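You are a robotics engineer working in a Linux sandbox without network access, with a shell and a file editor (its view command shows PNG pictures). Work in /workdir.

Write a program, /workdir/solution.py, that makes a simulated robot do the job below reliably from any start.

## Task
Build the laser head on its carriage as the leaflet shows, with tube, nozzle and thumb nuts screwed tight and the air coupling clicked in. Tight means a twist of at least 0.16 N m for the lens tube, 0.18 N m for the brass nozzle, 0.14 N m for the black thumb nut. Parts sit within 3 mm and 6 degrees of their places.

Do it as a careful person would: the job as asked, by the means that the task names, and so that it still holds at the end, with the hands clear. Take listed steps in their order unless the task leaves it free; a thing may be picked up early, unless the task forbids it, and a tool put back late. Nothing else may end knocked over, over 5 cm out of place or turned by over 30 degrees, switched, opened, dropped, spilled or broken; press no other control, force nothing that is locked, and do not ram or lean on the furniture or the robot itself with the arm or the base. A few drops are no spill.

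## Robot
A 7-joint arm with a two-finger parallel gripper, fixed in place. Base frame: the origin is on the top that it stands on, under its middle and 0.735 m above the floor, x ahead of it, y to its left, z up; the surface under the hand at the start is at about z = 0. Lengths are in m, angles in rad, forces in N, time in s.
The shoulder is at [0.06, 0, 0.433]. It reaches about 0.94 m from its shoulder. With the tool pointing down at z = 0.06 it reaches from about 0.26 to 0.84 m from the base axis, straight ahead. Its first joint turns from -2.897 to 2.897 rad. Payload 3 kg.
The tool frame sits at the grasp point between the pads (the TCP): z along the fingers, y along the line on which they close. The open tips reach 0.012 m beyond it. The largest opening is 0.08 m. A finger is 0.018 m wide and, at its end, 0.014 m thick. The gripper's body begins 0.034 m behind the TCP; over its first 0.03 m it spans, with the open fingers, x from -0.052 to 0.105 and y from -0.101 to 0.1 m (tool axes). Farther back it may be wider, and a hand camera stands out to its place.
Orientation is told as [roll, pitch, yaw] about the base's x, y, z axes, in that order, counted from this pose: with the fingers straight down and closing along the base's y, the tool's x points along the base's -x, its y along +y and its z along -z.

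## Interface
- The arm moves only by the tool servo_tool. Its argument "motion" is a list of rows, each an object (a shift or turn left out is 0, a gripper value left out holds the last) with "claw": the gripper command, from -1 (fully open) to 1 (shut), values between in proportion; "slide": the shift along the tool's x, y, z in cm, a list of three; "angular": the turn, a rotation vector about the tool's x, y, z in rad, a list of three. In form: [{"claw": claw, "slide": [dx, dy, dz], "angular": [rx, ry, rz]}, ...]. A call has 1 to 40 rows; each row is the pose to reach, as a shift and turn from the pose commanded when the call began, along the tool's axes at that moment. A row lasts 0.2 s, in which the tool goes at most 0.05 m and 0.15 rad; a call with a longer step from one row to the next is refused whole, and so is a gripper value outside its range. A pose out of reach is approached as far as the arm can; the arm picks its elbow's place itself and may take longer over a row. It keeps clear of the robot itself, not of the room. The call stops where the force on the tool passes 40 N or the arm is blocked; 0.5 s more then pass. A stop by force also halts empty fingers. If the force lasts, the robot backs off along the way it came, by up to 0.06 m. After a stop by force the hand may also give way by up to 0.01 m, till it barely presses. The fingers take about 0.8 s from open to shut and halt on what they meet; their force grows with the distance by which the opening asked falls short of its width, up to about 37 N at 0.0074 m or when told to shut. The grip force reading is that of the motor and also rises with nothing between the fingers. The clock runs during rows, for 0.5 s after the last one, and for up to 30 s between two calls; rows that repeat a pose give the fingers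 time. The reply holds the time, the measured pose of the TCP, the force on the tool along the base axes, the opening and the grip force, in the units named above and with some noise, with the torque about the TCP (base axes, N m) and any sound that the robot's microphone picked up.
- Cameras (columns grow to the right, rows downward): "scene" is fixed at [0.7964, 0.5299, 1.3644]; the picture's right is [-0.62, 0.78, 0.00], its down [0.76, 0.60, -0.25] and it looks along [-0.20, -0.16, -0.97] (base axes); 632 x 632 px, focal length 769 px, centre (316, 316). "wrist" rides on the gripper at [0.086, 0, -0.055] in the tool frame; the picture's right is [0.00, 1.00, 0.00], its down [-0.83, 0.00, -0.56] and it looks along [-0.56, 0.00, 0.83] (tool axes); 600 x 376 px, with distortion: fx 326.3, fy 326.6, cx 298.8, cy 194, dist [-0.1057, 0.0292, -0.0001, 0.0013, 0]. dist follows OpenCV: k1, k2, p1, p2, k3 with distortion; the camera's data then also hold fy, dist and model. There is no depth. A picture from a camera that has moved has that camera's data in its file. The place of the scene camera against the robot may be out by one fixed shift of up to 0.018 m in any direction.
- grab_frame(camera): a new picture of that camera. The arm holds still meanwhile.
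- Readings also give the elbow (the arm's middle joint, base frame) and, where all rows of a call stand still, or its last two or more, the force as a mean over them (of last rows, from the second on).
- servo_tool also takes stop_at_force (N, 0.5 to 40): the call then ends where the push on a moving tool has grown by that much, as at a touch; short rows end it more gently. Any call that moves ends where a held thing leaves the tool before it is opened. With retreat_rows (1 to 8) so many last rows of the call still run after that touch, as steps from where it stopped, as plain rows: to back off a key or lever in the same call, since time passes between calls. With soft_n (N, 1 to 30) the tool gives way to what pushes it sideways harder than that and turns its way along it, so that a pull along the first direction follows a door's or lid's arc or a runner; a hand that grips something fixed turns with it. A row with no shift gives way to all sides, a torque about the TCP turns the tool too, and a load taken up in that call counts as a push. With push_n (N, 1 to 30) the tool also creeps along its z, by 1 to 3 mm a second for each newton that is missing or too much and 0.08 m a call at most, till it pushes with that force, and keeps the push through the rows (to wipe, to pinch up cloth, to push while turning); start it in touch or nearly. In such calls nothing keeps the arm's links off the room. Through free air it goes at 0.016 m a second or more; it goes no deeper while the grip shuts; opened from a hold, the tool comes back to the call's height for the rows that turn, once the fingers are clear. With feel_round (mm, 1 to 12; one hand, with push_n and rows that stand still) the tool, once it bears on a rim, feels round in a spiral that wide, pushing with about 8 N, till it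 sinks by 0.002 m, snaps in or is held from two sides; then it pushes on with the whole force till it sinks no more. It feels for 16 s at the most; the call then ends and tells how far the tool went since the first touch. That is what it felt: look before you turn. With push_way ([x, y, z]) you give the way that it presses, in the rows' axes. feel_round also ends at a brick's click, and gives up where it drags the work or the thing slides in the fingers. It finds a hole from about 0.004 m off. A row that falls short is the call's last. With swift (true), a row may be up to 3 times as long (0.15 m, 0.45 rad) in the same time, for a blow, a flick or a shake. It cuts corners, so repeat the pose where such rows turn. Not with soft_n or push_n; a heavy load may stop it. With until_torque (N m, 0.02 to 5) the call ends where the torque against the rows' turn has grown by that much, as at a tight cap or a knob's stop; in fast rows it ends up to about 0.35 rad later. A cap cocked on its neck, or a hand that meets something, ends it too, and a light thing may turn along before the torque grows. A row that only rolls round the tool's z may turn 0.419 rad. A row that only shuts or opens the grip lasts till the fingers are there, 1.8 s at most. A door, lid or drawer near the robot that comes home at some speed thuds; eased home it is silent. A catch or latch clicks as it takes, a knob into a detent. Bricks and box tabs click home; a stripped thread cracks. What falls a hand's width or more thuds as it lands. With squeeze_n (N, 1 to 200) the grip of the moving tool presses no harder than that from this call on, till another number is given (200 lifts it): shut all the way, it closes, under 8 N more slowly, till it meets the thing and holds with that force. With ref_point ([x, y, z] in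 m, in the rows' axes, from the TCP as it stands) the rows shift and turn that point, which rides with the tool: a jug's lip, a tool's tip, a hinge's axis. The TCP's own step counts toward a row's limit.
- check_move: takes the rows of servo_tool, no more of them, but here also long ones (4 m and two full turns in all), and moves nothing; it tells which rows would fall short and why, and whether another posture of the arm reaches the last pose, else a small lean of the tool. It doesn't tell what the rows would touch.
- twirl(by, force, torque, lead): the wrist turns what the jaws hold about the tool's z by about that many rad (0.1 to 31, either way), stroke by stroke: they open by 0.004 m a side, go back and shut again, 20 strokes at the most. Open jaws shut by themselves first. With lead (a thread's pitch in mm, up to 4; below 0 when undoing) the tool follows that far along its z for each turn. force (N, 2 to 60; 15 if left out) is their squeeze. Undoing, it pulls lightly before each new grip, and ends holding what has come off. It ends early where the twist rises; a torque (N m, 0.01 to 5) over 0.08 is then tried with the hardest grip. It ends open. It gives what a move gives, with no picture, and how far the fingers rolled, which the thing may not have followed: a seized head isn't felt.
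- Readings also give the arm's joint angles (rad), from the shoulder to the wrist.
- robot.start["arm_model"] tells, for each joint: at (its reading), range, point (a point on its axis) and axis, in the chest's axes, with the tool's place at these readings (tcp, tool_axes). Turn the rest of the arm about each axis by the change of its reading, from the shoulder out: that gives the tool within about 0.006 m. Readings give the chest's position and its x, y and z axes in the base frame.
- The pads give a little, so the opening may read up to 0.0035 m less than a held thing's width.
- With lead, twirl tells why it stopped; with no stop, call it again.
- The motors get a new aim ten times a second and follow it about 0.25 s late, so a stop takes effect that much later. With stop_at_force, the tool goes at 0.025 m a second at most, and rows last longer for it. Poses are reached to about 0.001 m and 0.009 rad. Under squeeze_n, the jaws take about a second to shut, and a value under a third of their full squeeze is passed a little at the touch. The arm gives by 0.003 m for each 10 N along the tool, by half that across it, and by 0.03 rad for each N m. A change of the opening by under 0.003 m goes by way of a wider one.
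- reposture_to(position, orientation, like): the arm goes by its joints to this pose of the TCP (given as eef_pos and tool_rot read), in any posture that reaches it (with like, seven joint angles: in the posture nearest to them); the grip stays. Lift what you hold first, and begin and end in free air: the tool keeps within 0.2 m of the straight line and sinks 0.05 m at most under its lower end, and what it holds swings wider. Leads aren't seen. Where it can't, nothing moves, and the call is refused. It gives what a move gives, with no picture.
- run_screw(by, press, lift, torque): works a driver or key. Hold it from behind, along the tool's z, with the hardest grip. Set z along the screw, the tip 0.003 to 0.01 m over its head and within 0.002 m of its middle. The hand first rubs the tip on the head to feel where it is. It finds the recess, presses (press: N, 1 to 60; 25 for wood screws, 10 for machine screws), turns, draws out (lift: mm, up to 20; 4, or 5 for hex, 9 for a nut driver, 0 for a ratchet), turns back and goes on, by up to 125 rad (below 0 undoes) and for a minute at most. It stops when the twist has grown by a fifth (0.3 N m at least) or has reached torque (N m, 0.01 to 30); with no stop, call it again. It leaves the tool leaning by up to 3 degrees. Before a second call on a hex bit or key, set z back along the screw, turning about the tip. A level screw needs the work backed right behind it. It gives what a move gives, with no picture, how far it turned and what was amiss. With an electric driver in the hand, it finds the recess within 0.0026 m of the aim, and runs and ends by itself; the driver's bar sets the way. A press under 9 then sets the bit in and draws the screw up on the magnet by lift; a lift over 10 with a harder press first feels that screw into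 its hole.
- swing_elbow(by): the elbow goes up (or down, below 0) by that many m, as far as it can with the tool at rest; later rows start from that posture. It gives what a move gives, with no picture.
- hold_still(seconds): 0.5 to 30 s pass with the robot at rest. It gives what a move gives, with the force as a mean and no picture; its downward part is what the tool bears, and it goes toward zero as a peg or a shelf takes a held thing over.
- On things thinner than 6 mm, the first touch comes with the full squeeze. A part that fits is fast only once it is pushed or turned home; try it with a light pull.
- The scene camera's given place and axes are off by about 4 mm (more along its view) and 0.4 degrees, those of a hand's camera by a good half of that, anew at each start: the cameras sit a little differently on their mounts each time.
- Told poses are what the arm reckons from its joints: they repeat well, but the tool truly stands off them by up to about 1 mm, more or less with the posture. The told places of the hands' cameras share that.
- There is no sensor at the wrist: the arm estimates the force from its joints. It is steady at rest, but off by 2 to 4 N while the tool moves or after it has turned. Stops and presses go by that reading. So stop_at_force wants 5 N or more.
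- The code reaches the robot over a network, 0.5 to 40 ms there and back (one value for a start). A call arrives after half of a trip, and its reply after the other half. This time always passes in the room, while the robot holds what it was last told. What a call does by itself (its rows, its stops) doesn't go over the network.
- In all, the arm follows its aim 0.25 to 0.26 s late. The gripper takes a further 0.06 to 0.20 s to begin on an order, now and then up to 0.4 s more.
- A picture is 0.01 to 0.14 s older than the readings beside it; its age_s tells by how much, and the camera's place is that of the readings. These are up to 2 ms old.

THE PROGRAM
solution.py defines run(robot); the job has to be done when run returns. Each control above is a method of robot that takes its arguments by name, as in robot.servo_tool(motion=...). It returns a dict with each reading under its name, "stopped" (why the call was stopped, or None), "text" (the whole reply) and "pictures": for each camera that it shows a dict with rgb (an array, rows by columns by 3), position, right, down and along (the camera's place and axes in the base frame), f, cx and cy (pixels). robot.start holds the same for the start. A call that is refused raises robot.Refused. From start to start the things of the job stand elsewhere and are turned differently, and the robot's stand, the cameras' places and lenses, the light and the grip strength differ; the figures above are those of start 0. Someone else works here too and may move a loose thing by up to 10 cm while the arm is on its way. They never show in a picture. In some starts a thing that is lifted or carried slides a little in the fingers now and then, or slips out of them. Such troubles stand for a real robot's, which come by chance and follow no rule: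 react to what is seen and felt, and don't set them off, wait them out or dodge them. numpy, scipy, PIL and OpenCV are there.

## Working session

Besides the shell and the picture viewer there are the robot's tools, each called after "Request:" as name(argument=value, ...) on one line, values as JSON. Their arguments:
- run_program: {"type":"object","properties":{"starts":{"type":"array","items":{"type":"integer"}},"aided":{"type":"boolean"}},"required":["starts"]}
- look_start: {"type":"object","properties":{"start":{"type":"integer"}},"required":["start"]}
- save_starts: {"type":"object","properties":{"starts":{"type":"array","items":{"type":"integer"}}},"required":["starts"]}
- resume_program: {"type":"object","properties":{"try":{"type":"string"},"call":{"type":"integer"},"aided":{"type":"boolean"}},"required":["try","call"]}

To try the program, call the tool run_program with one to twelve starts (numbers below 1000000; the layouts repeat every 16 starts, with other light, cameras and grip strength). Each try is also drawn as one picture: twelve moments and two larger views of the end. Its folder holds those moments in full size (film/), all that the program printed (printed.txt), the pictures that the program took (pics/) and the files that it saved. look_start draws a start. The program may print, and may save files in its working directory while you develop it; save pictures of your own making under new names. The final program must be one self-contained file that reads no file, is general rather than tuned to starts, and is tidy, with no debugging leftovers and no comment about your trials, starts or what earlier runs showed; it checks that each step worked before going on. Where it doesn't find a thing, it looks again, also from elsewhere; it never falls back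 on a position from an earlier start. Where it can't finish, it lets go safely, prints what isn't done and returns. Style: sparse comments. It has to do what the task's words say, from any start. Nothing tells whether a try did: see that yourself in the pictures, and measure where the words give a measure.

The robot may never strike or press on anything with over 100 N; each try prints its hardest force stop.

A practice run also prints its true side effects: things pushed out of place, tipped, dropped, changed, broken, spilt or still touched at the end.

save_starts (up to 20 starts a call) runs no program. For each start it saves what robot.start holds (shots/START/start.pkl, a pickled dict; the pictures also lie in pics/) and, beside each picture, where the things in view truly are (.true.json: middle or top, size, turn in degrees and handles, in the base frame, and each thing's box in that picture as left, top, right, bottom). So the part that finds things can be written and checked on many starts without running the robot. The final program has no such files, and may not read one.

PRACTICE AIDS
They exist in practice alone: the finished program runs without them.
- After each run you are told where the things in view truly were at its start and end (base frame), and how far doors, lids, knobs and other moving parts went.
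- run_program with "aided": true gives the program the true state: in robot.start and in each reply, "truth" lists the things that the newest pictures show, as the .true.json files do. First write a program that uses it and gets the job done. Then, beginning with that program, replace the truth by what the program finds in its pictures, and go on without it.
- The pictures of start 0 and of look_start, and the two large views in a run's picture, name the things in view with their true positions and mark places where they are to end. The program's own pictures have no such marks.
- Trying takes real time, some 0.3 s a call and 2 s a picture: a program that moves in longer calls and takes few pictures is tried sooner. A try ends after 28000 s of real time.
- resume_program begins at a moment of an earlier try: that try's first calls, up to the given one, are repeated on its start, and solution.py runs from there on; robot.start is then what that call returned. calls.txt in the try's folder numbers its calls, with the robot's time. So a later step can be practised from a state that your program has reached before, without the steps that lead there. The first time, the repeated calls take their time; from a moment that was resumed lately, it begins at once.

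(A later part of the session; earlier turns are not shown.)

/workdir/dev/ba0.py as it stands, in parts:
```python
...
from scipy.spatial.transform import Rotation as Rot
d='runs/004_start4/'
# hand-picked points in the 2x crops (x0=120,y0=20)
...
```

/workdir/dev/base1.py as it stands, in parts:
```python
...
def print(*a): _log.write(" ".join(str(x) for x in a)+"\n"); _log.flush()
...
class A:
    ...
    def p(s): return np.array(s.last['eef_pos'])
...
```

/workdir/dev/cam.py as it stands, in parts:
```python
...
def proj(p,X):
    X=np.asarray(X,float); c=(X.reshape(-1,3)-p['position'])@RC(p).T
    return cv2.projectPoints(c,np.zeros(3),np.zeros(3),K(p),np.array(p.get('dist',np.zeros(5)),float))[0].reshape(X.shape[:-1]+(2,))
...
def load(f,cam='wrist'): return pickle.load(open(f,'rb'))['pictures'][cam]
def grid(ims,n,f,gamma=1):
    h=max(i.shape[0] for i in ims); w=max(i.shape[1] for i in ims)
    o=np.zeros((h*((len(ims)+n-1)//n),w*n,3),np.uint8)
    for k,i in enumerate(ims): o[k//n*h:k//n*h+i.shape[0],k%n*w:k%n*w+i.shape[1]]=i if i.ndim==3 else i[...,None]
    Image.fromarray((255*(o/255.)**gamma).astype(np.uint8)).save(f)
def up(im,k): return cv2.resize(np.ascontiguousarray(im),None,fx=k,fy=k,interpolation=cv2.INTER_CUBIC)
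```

```bash
cd /workdir; cat runs/007*/log.txt | cut -c1-230
```

```text
hold_still 388.6 [0.4801, 0.1601, 0.1403] [0.0, 0.007, -0.342] F [2.1, 0.2, 1.1] [-0.06, 0.22, -0.23] o 0.045 0.0 
down 393.7 [0.7829, 0.0954, 0.0215] [-0.002, 0.0, 0.004] F [1.7, -0.7, 0.5] [0.17, 0.34, -0.37] o 0.0319 0.0 
grip 395.2 [0.7829, 0.0954, 0.0215] [-0.002, 0.0, 0.004] F [1.5, -0.9, 1.1] [0.18, 0.2, -0.53] o 0.0158 15.2 
up 396.2 [0.7827, 0.0952, 0.0801] [0.005, 0.003, -0.002] F [1.8, -0.9, 0.5] [0.04, 0.19, -0.29] o 0.0158 15.3 
   truth [([0.782, 0.095, 0.066], 45.0, 1, [0.058, 0.074])]
  exact 2 [ 0.3  0.1 -0.4]
   truth [([0.48, 0.159, 0.116], 135.0, 1, [0.108, 0.123]), ([0.48, 0.16, 0.078], 114.0, 0, [0.06, 0.096])]
touch 404.8 [0.4798, 0.1596, 0.1163] [0.0, 0.0, 1.576] F [2.1, 0.1, -0.9] [-0.17, 0.23, -0.11] o 0.0158 15.0 ['stopped in row 5: the force on the tool changed by as much as was asked; the commanded pose now lies on the ro']
   truth [([0.48, 0.158, 0.103], 134.0, 17, [0.092, 0.114]), ([0.48, 0.16, 0.078], 114.0, 0, [0.06, 0.096])]
open 405.7 [0.4797, 0.1596, 0.1162] [0.0, 0.0, 1.576] F [0.8, 0.3, -1.4] [-0.14, 0.11, -0.13] o 0.0279 0.1 
   truth [([0.481, 0.162, 0.1], 141.0, 48, [0.085, 0.115]), ([0.48, 0.16, 0.078], 114.0, 0, [0.06, 0.096])]
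down 412.2 [0.6903, 0.248, 0.013] [-0.002, 0.002, 0.349] F [0.2, 0.9, -0.5] [-0.22, -0.16, -0.19] o 0.0369 0.1 
grip 413.5 [0.6905, 0.248, 0.0128] [0.0, 0.003, 0.349] F [0.6, 0.5, 0.0] [-0.09, -0.02, -0.15] o 0.0245 15.4 
up 414.5 [0.6911, 0.2474, 0.0802] [0.0, -0.003, 0.348] F [0.2, -0.3, -0.8] [-0.09, -0.03, -0.13] o 0.0245 14.8 
   truth [([0.691, 0.247, 0.072], 167.0, 0, [0.067, 0.076])]
  exact 0 [ 0.  -0.2  0.1]
   truth [([0.48, 0.16, 0.121], -122.0, 0, [0.117, 0.126])]
touch 420.6 [0.4803, 0.1606, 0.1174] [-0.002, 0.0, 1.569] F [1.2, 0.8, -2.4] [-0.19, 0.06, -0.14] o 0.0245 15.5 ['stopped in row 5: the force on the tool changed by as much as was asked; the commanded pose now lies on the ro']
   truth [([0.48, 0.161, 0.11], -123.0, 5, [0.104, 0.115])]
open 421.5 [0.4803, 0.1606, 0.1173] [-0.002, 0.0, 1.571] F [1.0, 0.8, -2.3] [-0.07, 0.03, -0.02] o 0.0335 0.1 
   truth [([0.48, 0.161, 0.109], -123.0, 6, [0.104, 0.115])]
[0.086, 0.915, 0.291, 1.719, -1.045, 0.168, -2.344]
down 430.6 [0.8242, 0.3457, 0.0255] [-0.002, 0.436, -2.723] F [0.0, 0.6, -1.7] [-0.35, -0.09, -0.17] o 0.0474 0.1 ['out of reach, approached as far as the arm can: row 3 (row 3: the arm is stretched; short by 0.008 m and 0.0 r']
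grip 431.9 [0.824, 0.3458, 0.0253] [0.0, 0.436, -2.721] F [-0.4, 0.3, -2.0] [-0.27, -0.16, -0.13] o 0.0341 14.7 
up 432.9 [0.8242, 0.3468, 0.0789] [0.0, 0.435, -2.721] F [0.3, -1.7, -0.7] [-0.14, 0.05, -0.11] o 0.0291 0.0 
   truth [([0.789, 0.428, 0.02], 96.0, 140, [-0.009, 0.05])]
[0.37, 1.374, 0.093, 0.902, -0.164, 0.438, -3.06]
set 436.6 [0.6802, 0.2799, 0.015] [0.0, 0.439, -2.725] F [-1.5, 0.3, 0.1] [0.06, -0.07, -0.21] o 0.0 17.0 ['stopped in row 3: the force on the tool changed by as much as was asked; the commanded pose now lies on the ro']
open 437.7 [0.6802, 0.2798, 0.015] [0.0, 0.439, -2.725] F [-1.7, 0.4, -0.1] [-0.01, -0.39, -0.29] o 0.0434 0.0 
   truth []
down 445.4 [0.679, 0.2799, 0.0149] [-0.003, -0.005, 1.745] F [-1.5, 0.4, 0.0] [0.04, -0.03, -0.19] o 0.0471 0.1 
grip 447.9 [0.679, 0.2801, 0.0149] [-0.003, -0.005, 1.747] F [-1.4, 0.5, -0.1] [-0.05, -0.17, -0.2] o 0.0 23.9 
up 448.8 [0.6802, 0.2797, 0.0794] [-0.002, 0.004, 1.745] F [0.6, 0.9, -0.7] [0.09, -0.06, -0.25] o 0.0 24.4 
   truth []
  exact 2 [-0.1 -0.3 -0.2]
   truth []
touch 455.5 [0.4807, 0.1602, 0.1262] [0.0, 0.0, 1.571] F [0.5, 0.4, 0.8] [-0.07, 0.02, 0.2] o 0.0 24.4 ['stopped in row 3: the force on the tool changed by as much as was asked; the commanded pose now lies on the ro']
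   truth []
twirl 457.6 [0.4806, 0.1602, 0.1262] [0.0, 0.0, 1.571] F [0.0, 0.2, 0.4] [-0.05, 0.04, 0.22] o 0.0 24.4 ['fingers rolled: 0.0', 'strokes: 0', 'stopped: the jaws are shut, and hold nothing']
   truth []
twirl 459.6 [0.4806, 0.1602, 0.1262] [0.0, 0.0, 1.571] F [0.2, 0.1, 0.3] [-0.1, 0.03, 0.2] o 0.0 24.1 ['fingers rolled: 0.0', 'strokes: 0', 'stopped: the jaws are shut, and hold nothing']
   truth []
twirl 461.7 [0.4806, 0.1602, 0.1262] [0.0, 0.0, 1.571] F [0.1, 0.3, 0.3] [-0.03, -0.02, 0.24] o 0.0 24.5 ['fingers rolled: 0.0', 'strokes: 0', 'stopped: the jaws are shut, and hold nothing']
   truth []
twirl 463.8 [0.4806, 0.1602, 0.1262] [0.0, 0.0, 1.571] F [0.1, 0.4, 0.2] [0.0, 0.03, 0.18] o 0.0 23.9 ['fingers rolled: 0.0', 'strokes: 0', 'stopped: the jaws are shut, and hold nothing']
0.2 ['fingers rolled: 0.0', 'strokes: 0', 'stopped: the jaws are shut, and hold nothing']
   truth []
twirl 465.8 [0.4806, 0.1602, 0.1262] [0.0, 0.0, 1.571] F [0.0, 0.4, 0.2] [-0.04, 0.02, 0.21] o 0.0 24.2 ['fingers rolled: 0.0', 'strokes: 0', 'stopped: the jaws are shut, and hold nothing']
0.3 ['fingers rolled: 0.0', 'strokes: 0', 'stopped: the jaws are shut, and hold nothing']
   truth []
twirl 467.9 [0.4806, 0.1602, 0.1262] [0.0, 0.0, 1.571] F [0.3, 0.3, 0.0] [-0.01, 0.05, 0.19] o 0.0 24.4 ['fingers rolled: 0.0', 'strokes: 0', 'stopped: the jaws are shut, and hold nothing']
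0.4 ['fingers rolled: 0.0', 'strokes: 0', 'stopped: the jaws are shut, and hold nothing']
   truth []
twirl 469.9 [0.4806, 0.1602, 0.1262] [0.0, 0.0, 1.571] F [0.3, 0.4, 0.1] [-0.11, 0.0, 0.1] o 0.0 24.1 ['fingers rolled: 0.0', 'strokes: 0', 'stopped: the jaws are shut, and hold nothing']
0.5 ['fingers rolled: 0.0', 'strokes: 0', 'stopped: the jaws are shut, and hold nothing']
   truth []
twirl 472.0 [0.4806, 0.1602, 0.1262] [0.0, 0.0, 1.571] F [0.3, 0.3, 0.1] [-0.09, 0.03, 0.08] o 0.0 23.5 ['fingers rolled: 0.0', 'strokes: 0', 'stopped: the jaws are shut, and hold nothing']
0.65 ['fingers rolled: 0.0', 'strokes: 0', 'stopped: the jaws are shut, and hold nothing']
   truth []
twirl 474.1 [0.4806, 0.1602, 0.1262] [0.0, 0.0, 1.571] F [0.2, 0.3, 0.0] [-0.09, 0.04, 0.06] o 0.0 24.5 ['fingers rolled: 0.0', 'strokes: 0', 'stopped: the jaws are shut, and hold nothing']
0.8 ['fingers rolled: 0.0', 'strokes: 0', 'stopped: the jaws are shut, and hold nothing']
   truth []
twirl 476.1 [0.4806, 0.1602, 0.1262] [0.0, 0.0, 1.571] F [0.2, 0.4, -0.1] [-0.16, 0.1, 0.02] o 0.0 23.9 ['fingers rolled: 0.0', 'strokes: 0', 'stopped: the jaws are shut, and hold nothing']
1.0 ['fingers rolled: 0.0', 'strokes: 0', 'stopped: the jaws are shut, and hold nothing']
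   truth []
twirl 478.2 [0.4806, 0.1602, 0.1262] [0.0, 0.0, 1.571] F [0.2, 0.3, -0.2] [-0.11, 0.09, 0.09] o 0.0 24.4 ['fingers rolled: 0.0', 'strokes: 0', 'stopped: the jaws are shut, and hold nothing']
1.3 ['fingers rolled: 0.0', 'strokes: 0', 'stopped: the jaws are shut, and hold nothing']
   truth []
   truth []
```

```bash
cd /workdir; python3 - <<'E'
import sys; sys.path.insert(0,'/workdir/dev')
from cam import *
L=[('007','lens1_over'),('007','lens1_in'),('007','nozzle1_see'),('007','nozzle1_held'),('007','ring1_held'),('005','spacer1_over'),('005','wheel1_over'),('005','nut1_over'),('006','pointer1_over'),('006','coupling1_over'),('006','slide1_over'),('006','tube1_over')]
grid([up(load(f'runs/{d}_start4/{n}.pkl')['rgb'][206:376,205:385],2) for d,n in L],4,'v/a.png',0.75)
E
```

```text
(no output)
```

View /workdir/v/a.png

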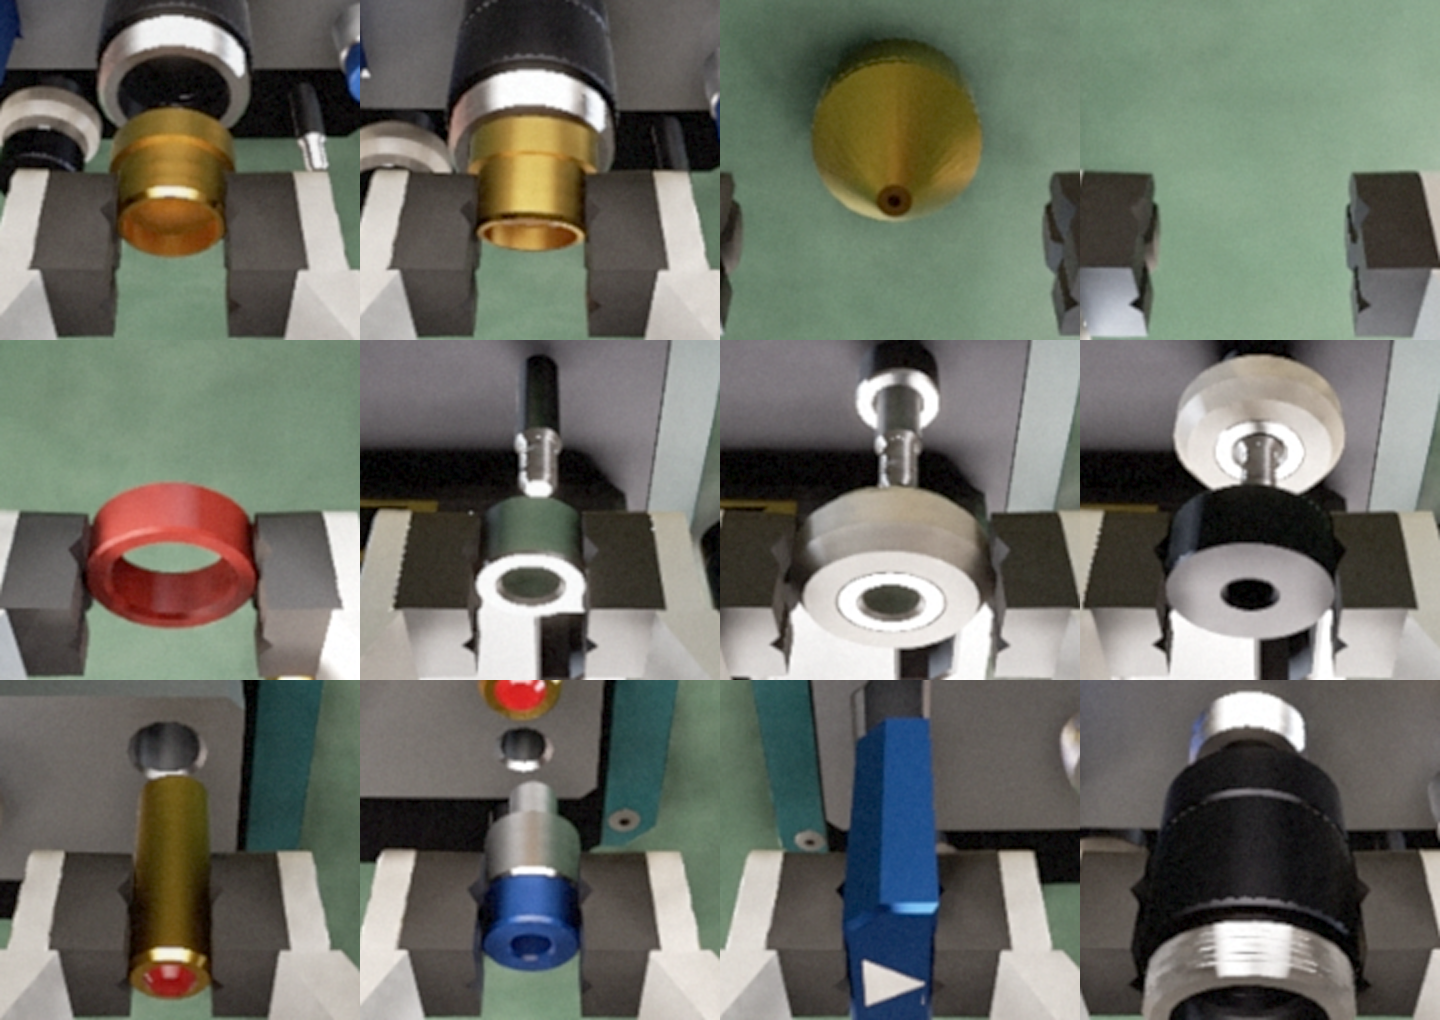

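```bash
cd /workdir; mkdir -p src; cat > src/10_base.py <<'E'
"""Builds the laser head on its carriage in the order that the leaflet shows."""
import cv2
import numpy as np
from scipy import ndimage
from scipy.spatial.transform import Rotation

MM = 0.001
UP = np.array([0.0, 0.0, 1.0])


# ---------------------------------------------------------------- geometry

def unit(v):
    return v / np.maximum(np.linalg.norm(v, axis=-1, keepdims=True), 1e-12)


def wrap(angle):
    return (angle + np.pi) % (2 * np.pi) - np.pi


def turn(vector):
    return cv2.Rodrigues(np.asarray(vector, float))[0]


def turn_z(angle):
    c, s = np.cos(angle), np.sin(angle)
    return np.array([[c, -s, 0], [s, c, 0], [0, 0, 1.0]])


def heading(angle):
    return np.array([np.cos(angle), np.sin(angle), 0.0])


def bearing(v):
    return float(np.arctan2(v[1], v[0]))


def at_height(p, z):
    return np.array([p[0], p[1], z])


def apart(a, b):
    return float(np.hypot(a[0] - b[0], a[1] - b[1]))


def circle(centre, radius, count):
    """Points and tangents of a level circle."""
    a = (np.arange(count) + 0.5) * 2 * np.pi / count
    out = np.c_[np.cos(a), np.sin(a), 0 * a]
    return np.asarray(centre) + radius * out, np.c_[-out[:, 1], out[:, 0], 0 * a]


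def along_edges(corners, step, closed=True):
    """Points and tangents along a polygon."""
    corners = np.asarray(corners, float)
    ends = np.roll(corners, -1, 0) if closed else corners[1:]
    points, tangents = [], []
    for a, b in zip(corners, ends):
        n = max(1, int(np.linalg.norm(b - a) / step))
        points.append(a + np.outer((np.arange(n) + 0.5) / n, b - a))
        tangents.append(np.tile(unit(b - a), (n, 1)))
    return np.vstack(points), np.vstack(tangents)


def octagon(x, y0, y1, cut, z):
    return np.array([[-x + cut, y0, z], [x - cut, y0, z], [x, y0 + cut, z], [x, y1 - cut, z],
                     [x - cut, y1, z], [-x + cut, y1, z], [-x, y1 - cut, z], [-x, y0 + cut, z]])


def behind_box(points, eye, low, high):
    """Which points the box hides from the eye."""
    d = eye - points
    d = np.where(np.abs(d) < 1e-9, 1e-9, d)
    a, b = (np.asarray(low) - points) / d, (np.asarray(high) - points) / d
    enter, leave = np.minimum(a, b).max(-1), np.maximum(a, b).min(-1)
    return (enter < leave) & (leave > 1e-3) & (enter < 1)

E
cat > src/20_view.py <<'E'

# ---------------------------------------------------------------- pictures

class View:
    """A picture with its camera; `fix` is the shift and turn that correct the camera's told place."""

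    def __init__(self, picture, fix=None, hand=None):
        self.rgb = picture["rgb"]
        self.size = np.array(self.rgb.shape[1::-1])
        self.focal = np.array([picture["f"], picture.get("fy", picture["f"])])
        self.centre = np.array([picture["cx"], picture["cy"]])
        self.dist = np.array(picture.get("dist", np.zeros(5)), float)
        self.told_eye = np.array(picture["position"], float)
        u, _, vt = np.linalg.svd(np.array([picture["right"], picture["down"], picture["along"]], float))
        self.told_axes = u @ vt
        self.hand = hand
        self.smooth = cv2.GaussianBlur(self.rgb.astype(np.float32), (0, 0), 0.6)
        self.tone = np.log(self.smooth + 40.0)
        self.correct(np.zeros(6) if fix is None else fix)
        self.clear = np.ones(self.rgb.shape[:2], np.uint8)
        if hand is not None:
            self.mask_fingers()

    def correct(self, fix):
        self.eye = self.told_eye + fix[:3] @ self.told_axes
        self.axes = turn(fix[3:6]) @ self.told_axes

    def mask_fingers(self):
        tcp, axes, opening = self.hand
        sections = [(0.0135, 0.0105, 0.0155), (-0.011, 0.0105, 0.0165), (-0.034, 0.012, 0.029)]
        for side in (-1, 1):
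            rings = [[[x, side * (opening / 2 + y), z] for x in (-wide, wide) for y in (-0.002, thick)]
                     for z, wide, thick in sections]
            for a, b in zip(rings, rings[1:]):
                hull = cv2.convexHull(self.project(tcp + np.array(a + b) @ axes.T).astype(np.int32))
                cv2.fillConvexPoly(self.clear, hull, 0)

    def project(self, points):
        c = (np.asarray(points, float) - self.eye) @ self.axes.T
        depth = np.maximum(c[..., 2], 1e-3)
        x, y = np.clip(c[..., 0] / depth, -3, 3), np.clip(c[..., 1] / depth, -3, 3)
        k1, k2, p1, p2, k3 = self.dist
        r2 = x * x + y * y
        gain = 1 + r2 * (k1 + r2 * (k2 + r2 * k3))
        u = x * gain + 2 * p1 * x * y + p2 * (r2 + 2 * x * x)
        v = y * gain + 2 * p2 * x * y + p1 * (r2 + 2 * y * y)
        return np.stack([u, v], -1) * self.focal + self.centre

    def rays(self, pixels):
        flat = ((np.asarray(pixels, float) - self.centre) / self.focal).reshape(-1, 1, 2)
        ideal = cv2.undistortPoints(flat, np.eye(3), self.dist).reshape(-1, 2)
        return unit(np.c_[ideal, np.ones(len(ideal))] @ self.axes)

    def on_level(self, pixels, z):
        d = self.rays(pixels)
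        return self.eye + d * ((z - self.eye[2]) / np.minimum(d[:, 2], -1e-3))[:, None]

    def shows(self, pixels, border=3):
        inside = ((pixels >= border) & (pixels < self.size - border)).all(-1)
        u, v = np.moveaxis(np.clip(pixels, 0, self.size - 1).astype(int), -1, 0)
        return inside & (self.clear[v, u] > 0)

    def pixel_size(self, point):
        return float((point - self.eye) @ self.axes[2] / self.focal[0])


def sample(image, pixels, border=cv2.BORDER_REPLICATE):
    pixels = pixels.astype(np.float32)
    return cv2.remap(image, pixels[..., 0], pixels[..., 1], cv2.INTER_LINEAR, borderMode=border)


def edge_profiles(view, points, tangents, reach):
    """Contrast across projected model edges, from -reach to reach pixels."""
    pixels = view.project(points)
    way = unit(view.project(points + 1e-4 * tangents) - pixels)
    normal = np.c_[-way[:, 1], way[:, 0]]
    steps = np.arange(-reach - 1.0, reach + 1.01, 0.5)
    line = pixels[:, None] + steps[None, :, None] * normal[:, None]
    values = sum(sample(view.tone, line + k * way[:, None]) for k in (-1, 0, 1)) / 3
    return pixels, normal, steps[1:-1], np.linalg.norm(values[:, 2:] - values[:, :-2], axis=-1)


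def match_edges(view, points, tangents, reach):
    """For each model point the picture's edge beside it, and how clear that is."""
    pixels, normal, steps, contrast = edge_profiles(view, points, tangents, reach)
    mid = contrast[:, 1:-1]
    peaks = (mid >= contrast[:, :-2]) & (mid > contrast[:, 2:])
    merit = peaks * np.sqrt(mid) * np.exp(-0.5 * (steps[1:-1] / (0.7 * reach)) ** 2)
    rows, best = np.arange(len(points)), merit.argmax(1) + 1
    a, b, c = (contrast[rows, best + k] for k in (-1, 0, 1))
    offset = steps[best] + 0.25 * np.clip((a - c) / np.minimum(a - 2 * b + c, -1e-6), -1, 1)
    weight = np.clip((b - 0.03) / 0.09, 0, 1) * (merit.max(1) > 0) * view.shows(pixels)
    return pixels + offset[:, None] * normal, normal, weight


def fit_edges(views, outline, place, start, spread, reaches):
    """Moves a model till its edges lie on those of the views.

    outline(x, view) gives visible edge points and tangents in the model's frame, place(x, view) that frame.
    Returns the parameters and, for each view, the share of the edges that were found.
    """
    start, spread = np.asarray(start, float), np.asarray(spread, float)
    x, shares = start.copy(), [0.0] * len(views)
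    for reach in reaches:
        matches = []
        for k, view in enumerate(views):
            origin, axes = place(x, view)
            points, tangents = outline(x, view)
            seen = view.shows(view.project(origin + points @ axes.T))
            if seen.sum() >= 6:
                found = match_edges(view, origin + points[seen] @ axes.T, tangents[seen] @ axes.T, reach)
                matches.append((k, points[seen]) + found)
        if not matches:
            break

        def misses(y):
            out = []
            for k, points, target, normal, _ in matches:
                origin, axes = place(y, views[k])
                out.append(((views[k].project(origin + points @ axes.T) - target) * normal).sum(1))
            return out

        miss = np.concatenate(misses(x))
        slope = np.stack([np.concatenate(misses(x + d)) - miss for d in np.diag(spread) * 1e-3], 1) * 1e3
        clarity = np.concatenate([m[4] for m in matches])
        step = np.zeros(len(x))
        for scale in (0.6, 0.4, 0.3, 0.3):
            weight = clarity / (1 + ((miss + slope @ step) / max(0.45, scale * reach)) ** 2) ** 2
            normal_matrix = slope.T @ (slope * weight[:, None]) + np.eye(len(x))
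            step = -np.linalg.solve(normal_matrix, slope.T @ (weight * miss) + (x - start) / spread)
        x = x + step * spread
        for match, left in zip(matches, misses(x)):
            shares[match[0]] = float(np.mean(match[4] * (np.abs(left) < 0.9)))
    for view in views:
        place(x, view)
    return x, shares

E
cat > dev/lib.py <<'E'
import glob, pickle, json, sys, time
for f in sorted(glob.glob('/workdir/src/[0-9]*.py')): exec(compile(open(f).read(),f,'exec'))
from cam import grid, up, load
def dots(view,pts,k=3,im=None,col=(255,255,0)):
    if im is None: im=up(view.rgb,k)
    for u,v in view.project(pts):
        cv2.circle(im,(int(round(((u+0.5)*k-0.5)*16)),int(round(((v+0.5)*k-0.5)*16))),12,col,-1,cv2.LINE_AA,4)
    return im
E
cat > dev/geo.py <<'E'
import sys; sys.path.insert(0,'/workdir/dev')
from lib import *
from scipy.optimize import least_squares
d='runs/004_start4/'
V=[View(load(d+n+'.pkl')) for n in [f'c{k}' for k in range(8)]+[f't{k}' for k in range(4)]]
for v in V: v.clear[280:,90:210]=0; v.clear[280:,380:500]=0; v.clear[330:,:]=0
G=dict(bx=.085,by=.080,bc=.008,bz=.008,px=.064,py0=-.054,py1=.058,pc=.008,pz=.034,kx=.058,ky0=0.,ky1=.052,kc=.003,kz=.060,
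 sx=.075,sy=.067,sr=.005,sz=.009,hx=.044,hPy=.039,hCy=.013,hPr=.0075,hCr=.0055,bo=.0112,bi=.007,boz=.068,boy=.026,s0=-.0515,s1=-.0365,sy0=.0095,sy1=.0425,f=0,cx=0,cy=0,k1=0)
keys=list(G); g0=np.array([G[k] for k in keys])
def model(g,eye):
    g=dict(zip(keys,g)); out=[]
    def poly(c,n,far):
        P=[];T=[]
        for a,b,m in zip(c,np.roll(c,-1,0),n):
            P.append(a+np.outer((np.arange(m)+.5)/m,b-a)); T.append(np.tile(unit(b-a),(m,1)))
        P=np.vstack(P);T=np.vstack(T); N=np.c_[T[:,1],-T[:,0],0*T[:,0]]
        return P,T,(((eye-P)*N).sum(1)<0)|(not far)
    out.append(poly(octagon(g['bx'],-g['by'],g['by'],g['bc'],g['bz']),[40,3]*4,True))
    out.append(poly(octagon(g['px'],g['py0'],g['py1'],g['pc'],g['pz']),[30,3]*4,True))
    out.append(poly(octagon(g['kx'],g['ky0'],g['ky1'],g['kc'],g['kz']),[30,1,14,1]*2,False))
    out.append(poly(np.array([[g['s0'],g['sy0'],g['kz']],[g['s1'],g['sy0'],g['kz']],[g['s1'],g['sy1'],g['kz']],[g['s0']+.006,g['sy1'],g['kz']],[g['s0'],g['sy1']-.006,g['kz']]]),[5,12,3,2,10],False))
    C=[([a*g['sx'],b*g['sy'],g['sz']],g['sr']) for a in (-1,1) for b in (-1,1)]+[([g['hx'],g['hPy'],g['kz']],g['hPr']),([g['hx'],g['hCy'],g['kz']],g['hCr']),([0,g['boy'],g['boz']],g['bo']),([0,g['boy'],g['boz']],g['bi'])]
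    for c,r in C: out.append(circle(c,r,20)+(np.ones(20,bool),))
    P,T,S=[np.concatenate(z) for z in zip(*out)]
    S&=~(behind_box(P,eye,[-.059,-.001,.034],[.059,.053,.0595])&(P[:,2]<.05))&~(behind_box(P,eye,[-.066,-.056,.02],[.066,.06,.034])&(P[:,2]<.02))
    return P,T,S
x=np.r_[0.4792,0.1855,0,np.pi,0,0,[0.0024,0,0.0026,0.0004,-0.0023,0.0024],g0]; x0=x.copy()
sp=np.r_[.01,.01,.0001,.1,.003,.003,[.003]*3,[.005]*3,[.003]*(len(keys)-4),3,3,3,.02]
if len(sys.argv)>1: sp[-4:]=1e-5
sp[12+keys.index('kz')]=1e-5
sp[2]=.003
def place(x,v):
    v.correct(x[6:12]); v.focal=np.array([326.3,326.6])+x[-4]; v.centre=np.array([298.8,194])+x[-3:-1]; v.dist[0]=-0.1057+x[-1]
    return x[:3],turn([x[4],x[5],0])@turn_z(x[3])
for reach in (7,5,4,3,2,2,2):
    M=[]
    for v in V:
        o,R=place(x,v); eye=(v.eye-o)@R; P,T,S=model(x[12:],eye)
        t,n,w=match_edges(v,o+P@R.T,T@R.T,reach); M.append((eye,t,n,w*S))
    def f(y):
        r=[]
        for v,(eye,t,n,w) in zip(V,M):
            o,R=place(y,v); P=model(y[12:],eye)[0]; r.append(((v.project(o+P@R.T)-t)*n).sum(1)*np.sqrt(w))
        return np.concatenate(r)
    r=f(x); J=np.stack([f(x+dd)-r for dd in np.diag(sp)*1e-3],1)*1e3; st=0*x
    for it in range(6):
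        w=1/(1+((r+J@st)/max(.5,.3*reach))**2)**2
        st=-np.linalg.solve(J.T@(J*w[:,None])+np.eye(len(x)),J.T@(w*r)+(x-x0)/sp)
    x=x+st*sp; r=f(x); print(reach,np.median(np.abs(r[r!=0])))
print(x[:12].round(4)); print({k:round(float(v)*1000,2) for k,v in zip(keys,x[12:])})
ims=[]
for k in (0,3,5,10):
    o,R=place(x,V[k]); P,T,S=model(x[12:],(V[k].eye-o)@R); ims.append(dots(V[k],o+P[S]@R.T,2)[40:660,240:960])
grid(ims,2,'v/a.png',.75)
E
python3 dev/geo.py 1 | tail -4;  python3 dev/geo.py | tail -4
```

```text
2 0.3048610373677771
[ 4.793e-01  1.857e-01  5.000e-04  3.143e+00 -1.500e-03 -3.000e-04
  2.100e-03 -3.000e-04  3.900e-03  1.900e-03 -4.000e-03  1.400e-03]
{'bx': 85.27, 'by': 79.75, 'bc': 9.39, 'bz': 7.18, 'px': 64.18, 'py0': -56.27, 'py1': 58.26, 'pc': 9.06, 'pz': 32.84, 'kx': 58.56, 'ky0': -0.36, 'ky1': 52.66, 'kc': 3.33, 'kz': 60.0, 'sx': 74.47, 'sy': 66.37, 'sr': 5.23, 'sz': 8.23, 'hx': 44.19, 'hPy': 39.16, 'hCy': 13.17, 'hPr': 5.91, 'hCr': 3.91, 'bo': 10.99, 'bi': 6.62, 'boz': 68.09, 'boy': 26.37, 's0': -51.7, 's1': -37.43, 'sy0': 9.66, 'sy1': 41.24, 'f': 0.0, 'cx': -0.0, 'cy': -0.0, 'k1': 0.0}
2 0.29802594555745643
[ 4.7930e-01  1.8570e-01  4.0000e-04  3.1423e+00 -1.2000e-03  2.0000e-04
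  2.1000e-03 -4.0000e-04  4.0000e-03 -2.0000e-04 -1.4000e-03  9.0000e-04]
{'bx': 85.08, 'by': 79.57, 'bc': 9.39, 'bz': 7.25, 'px': 64.07, 'py0': -56.18, 'py1': 58.22, 'pc': 9.09, 'pz': 32.85, 'kx': 58.43, 'ky0': -0.36, 'ky1': 52.56, 'kc': 3.29, 'kz': 60.0, 'sx': 74.26, 'sy': 66.17, 'sr': 5.2, 'sz': 8.4, 'hx': 44.12, 'hPy': 39.09, 'hCy': 13.16, 'hPr': 5.9, 'hCr': 3.9, 'bo': 10.98, 'bi': 6.61, 'boz': 68.07, 'boy': 26.32, 's0': -51.64, 's1': -37.38, 'sy0': 9.62, 'sy1': 41.15, 'f': 286.44, 'cx': -1053.51, 'cy': -907.76, 'k1': 5.56}
```

View /workdir/v/a.png

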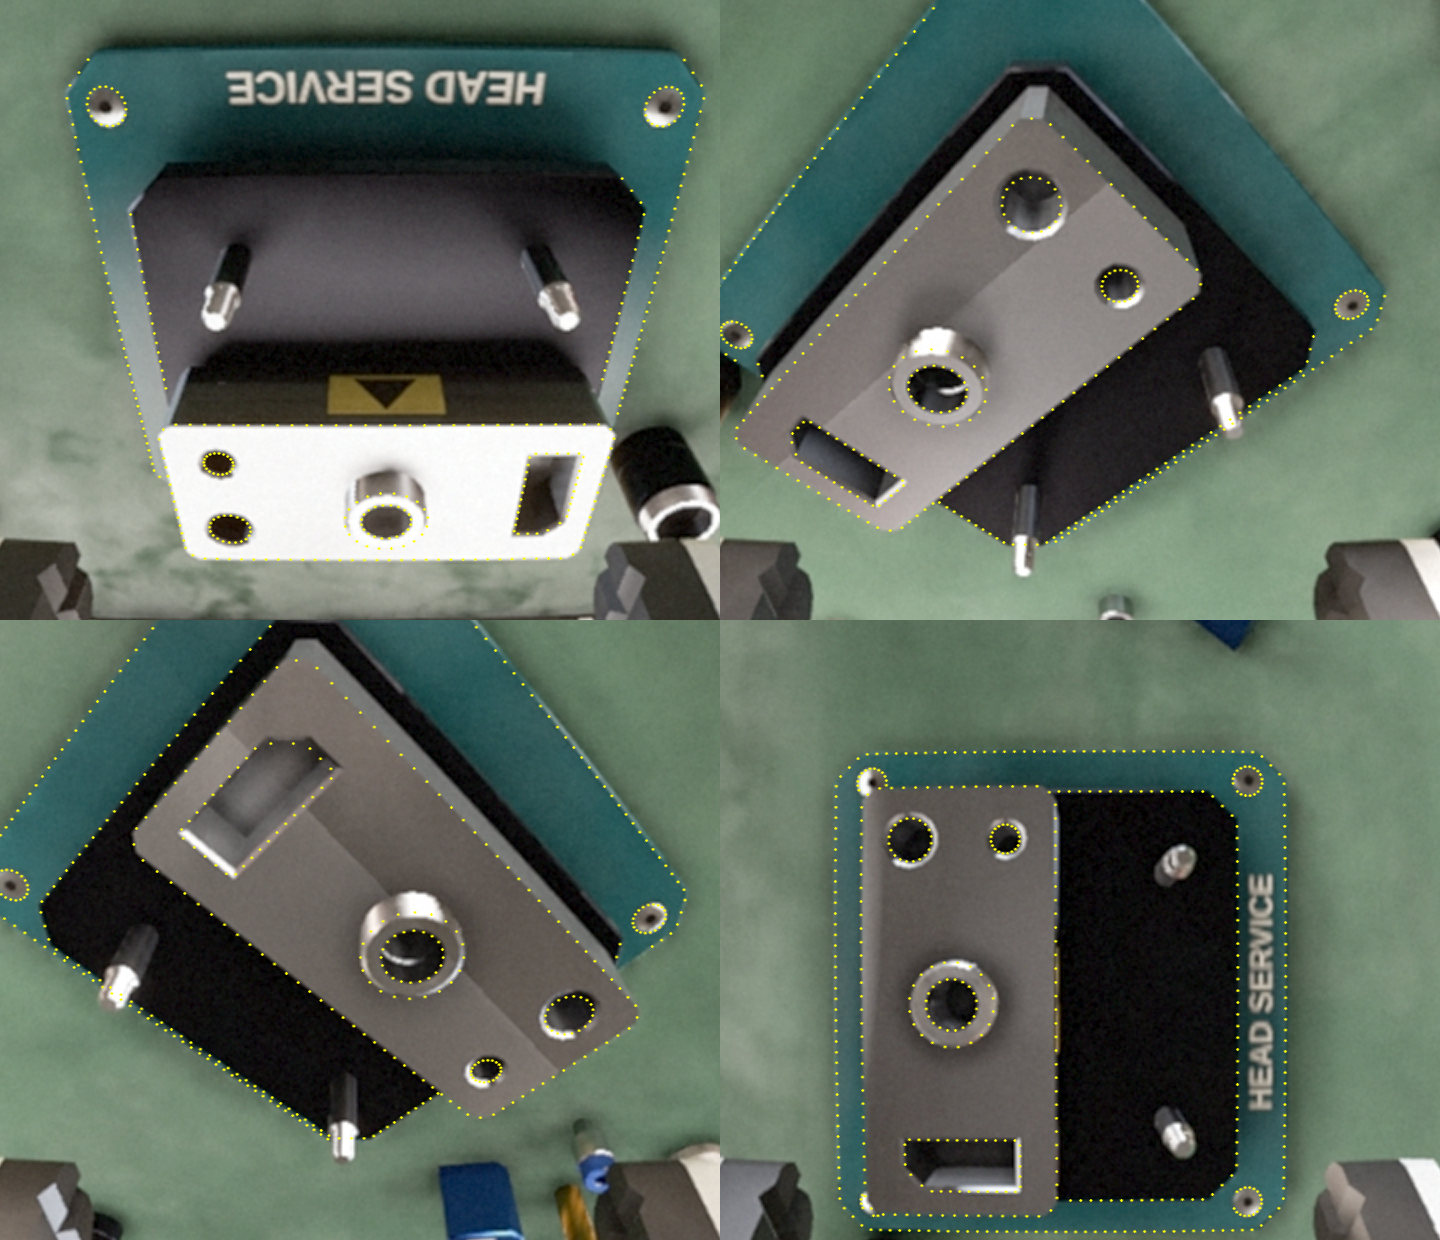

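```bash
cd /workdir; for G in 1.0 1.5 2.2; do sed "s|^for v in V: v.clear\[280|for v in V: v.tone=(v.smooth/255)**$G*3\nfor v in V: v.clear[280|" dev/geo.py > dev/geo_t.py; echo G $G; python3 dev/geo_t.py 1 | tail -4; done
```

```text
G 1.0
2 0.26739559740892593
[ 4.7930e-01  1.8570e-01  4.0000e-04  3.1422e+00 -9.0000e-04  1.0000e-04
  2.2000e-03 -3.0000e-04  4.7000e-03  1.9000e-03 -3.8000e-03  7.0000e-04]
{'bx': 85.12, 'by': 79.47, 'bc': 9.28, 'bz': 7.24, 'px': 64.04, 'py0': -56.12, 'py1': 57.93, 'pc': 9.08, 'pz': 33.08, 'kx': 58.24, 'ky0': -0.12, 'ky1': 52.37, 'kc': 3.1, 'kz': 60.0, 'sx': 74.19, 'sy': 66.11, 'sr': 5.09, 'sz': 8.31, 'hx': 44.0, 'hPy': 38.96, 'hCy': 13.07, 'hPr': 6.11, 'hCr': 4.1, 'bo': 9.85, 'bi': 6.76, 'boz': 68.03, 'boy': 26.19, 's0': -51.52, 's1': -36.95, 'sy0': 9.68, 'sy1': 41.17, 'f': 0.0, 'cx': -0.0, 'cy': -0.0, 'k1': 0.0}
G 1.5
2 0.24287426673979018
[ 4.7920e-01  1.8570e-01  4.0000e-04  3.1422e+00 -5.0000e-04  3.0000e-04
  2.2000e-03 -3.0000e-04  5.2000e-03  1.7000e-03 -3.8000e-03  7.0000e-04]
{'bx': 84.96, 'by': 79.25, 'bc': 9.33, 'bz': 7.38, 'px': 64.02, 'py0': -56.1, 'py1': 57.98, 'pc': 9.09, 'pz': 33.18, 'kx': 58.02, 'ky0': -0.01, 'ky1': 52.16, 'kc': 3.01, 'kz': 60.0, 'sx': 74.01, 'sy': 65.94, 'sr': 5.02, 'sz': 8.37, 'hx': 43.14, 'hPy': 38.9, 'hCy': 13.01, 'hPr': 6.79, 'hCr': 4.8, 'bo': 9.85, 'bi': 6.86, 'boz': 67.99, 'boy': 26.08, 's0': -51.37, 's1': -36.73, 'sy0': 9.67, 'sy1': 41.15, 'f': 0.0, 'cx': -0.0, 'cy': -0.0, 'k1': 0.0}
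G 2.2
2 0.2189708866123431
[ 4.793e-01  1.856e-01  4.000e-04  3.143e+00  1.000e-04 -2.000e-04
  2.100e-03 -3.000e-04  4.900e-03  1.900e-03 -4.300e-03  1.300e-03]
{'bx': 84.57, 'by': 79.21, 'bc': 9.78, 'bz': 7.97, 'px': 64.19, 'py0': -56.21, 'py1': 58.12, 'pc': 9.05, 'pz': 33.3, 'kx': 58.09, 'ky0': 0.09, 'ky1': 52.16, 'kc': 2.98, 'kz': 60.0, 'sx': 74.14, 'sy': 66.04, 'sr': 4.96, 'sz': 8.26, 'hx': 43.28, 'hPy': 38.85, 'hCy': 12.88, 'hPr': 6.81, 'hCr': 4.85, 'bo': 9.89, 'bi': 6.97, 'boz': 68.04, 'boy': 26.07, 's0': -51.48, 's1': -36.72, 'sy0': 9.67, 'sy1': 41.26, 'f': 0.0, 'cx': -0.0, 'cy': -0.0, 'k1': -0.0}
```

Request:
save_starts(starts=[16,17,18,19,20,21,22,23,24,25,26,27,28,29,30,31,42,43,46,47])

```text
shots/16: start.pkl, pics/000_scene.true.json, pics/000_wrist.true.json
shots/17: start.pkl, pics/000_scene.true.json, pics/000_wrist.true.json
shots/18: start.pkl, pics/000_scene.true.json, pics/000_wrist.true.json
shots/19: start.pkl, pics/000_scene.true.json, pics/000_wrist.true.json
shots/20: start.pkl, pics/000_scene.true.json, pics/000_wrist.true.json
shots/21: start.pkl, pics/000_scene.true.json, pics/000_wrist.true.json
shots/22: start.pkl, pics/000_scene.true.json, pics/000_wrist.true.json
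shots/23: start.pkl, pics/000_scene.true.json, pics/000_wrist.true.json
shots/24: start.pkl, pics/000_scene.true.json, pics/000_wrist.true.json
shots/25: start.pkl, pics/000_scene.true.json, pics/000_wrist.true.json
shots/26: start.pkl, pics/000_scene.true.json, pics/000_wrist.true.json
shots/27: start.pkl, pics/000_scene.true.json, pics/000_wrist.true.json
shots/28: start.pkl, pics/000_scene.true.json, pics/000_wrist.true.json
shots/29: start.pkl, pics/000_scene.true.json, pics/000_wrist.true.json
shots/30: start.pkl, pics/000_scene.true.json, pics/000_wrist.true.json
shots/31: start.pkl, pics/000_scene.true.json, pics/000_wrist.true.json
shots/42: start.pkl, pics/000_scene.true.json, pics/000_wrist.true.json
shots/43: start.pkl, pics/000_scene.true.json, pics/000_wrist.true.json
shots/46: start.pkl, pics/000_scene.true.json, pics/000_wrist.true.json
shots/47: start.pkl, pics/000_scene.true.json, pics/000_wrist.true.json
```

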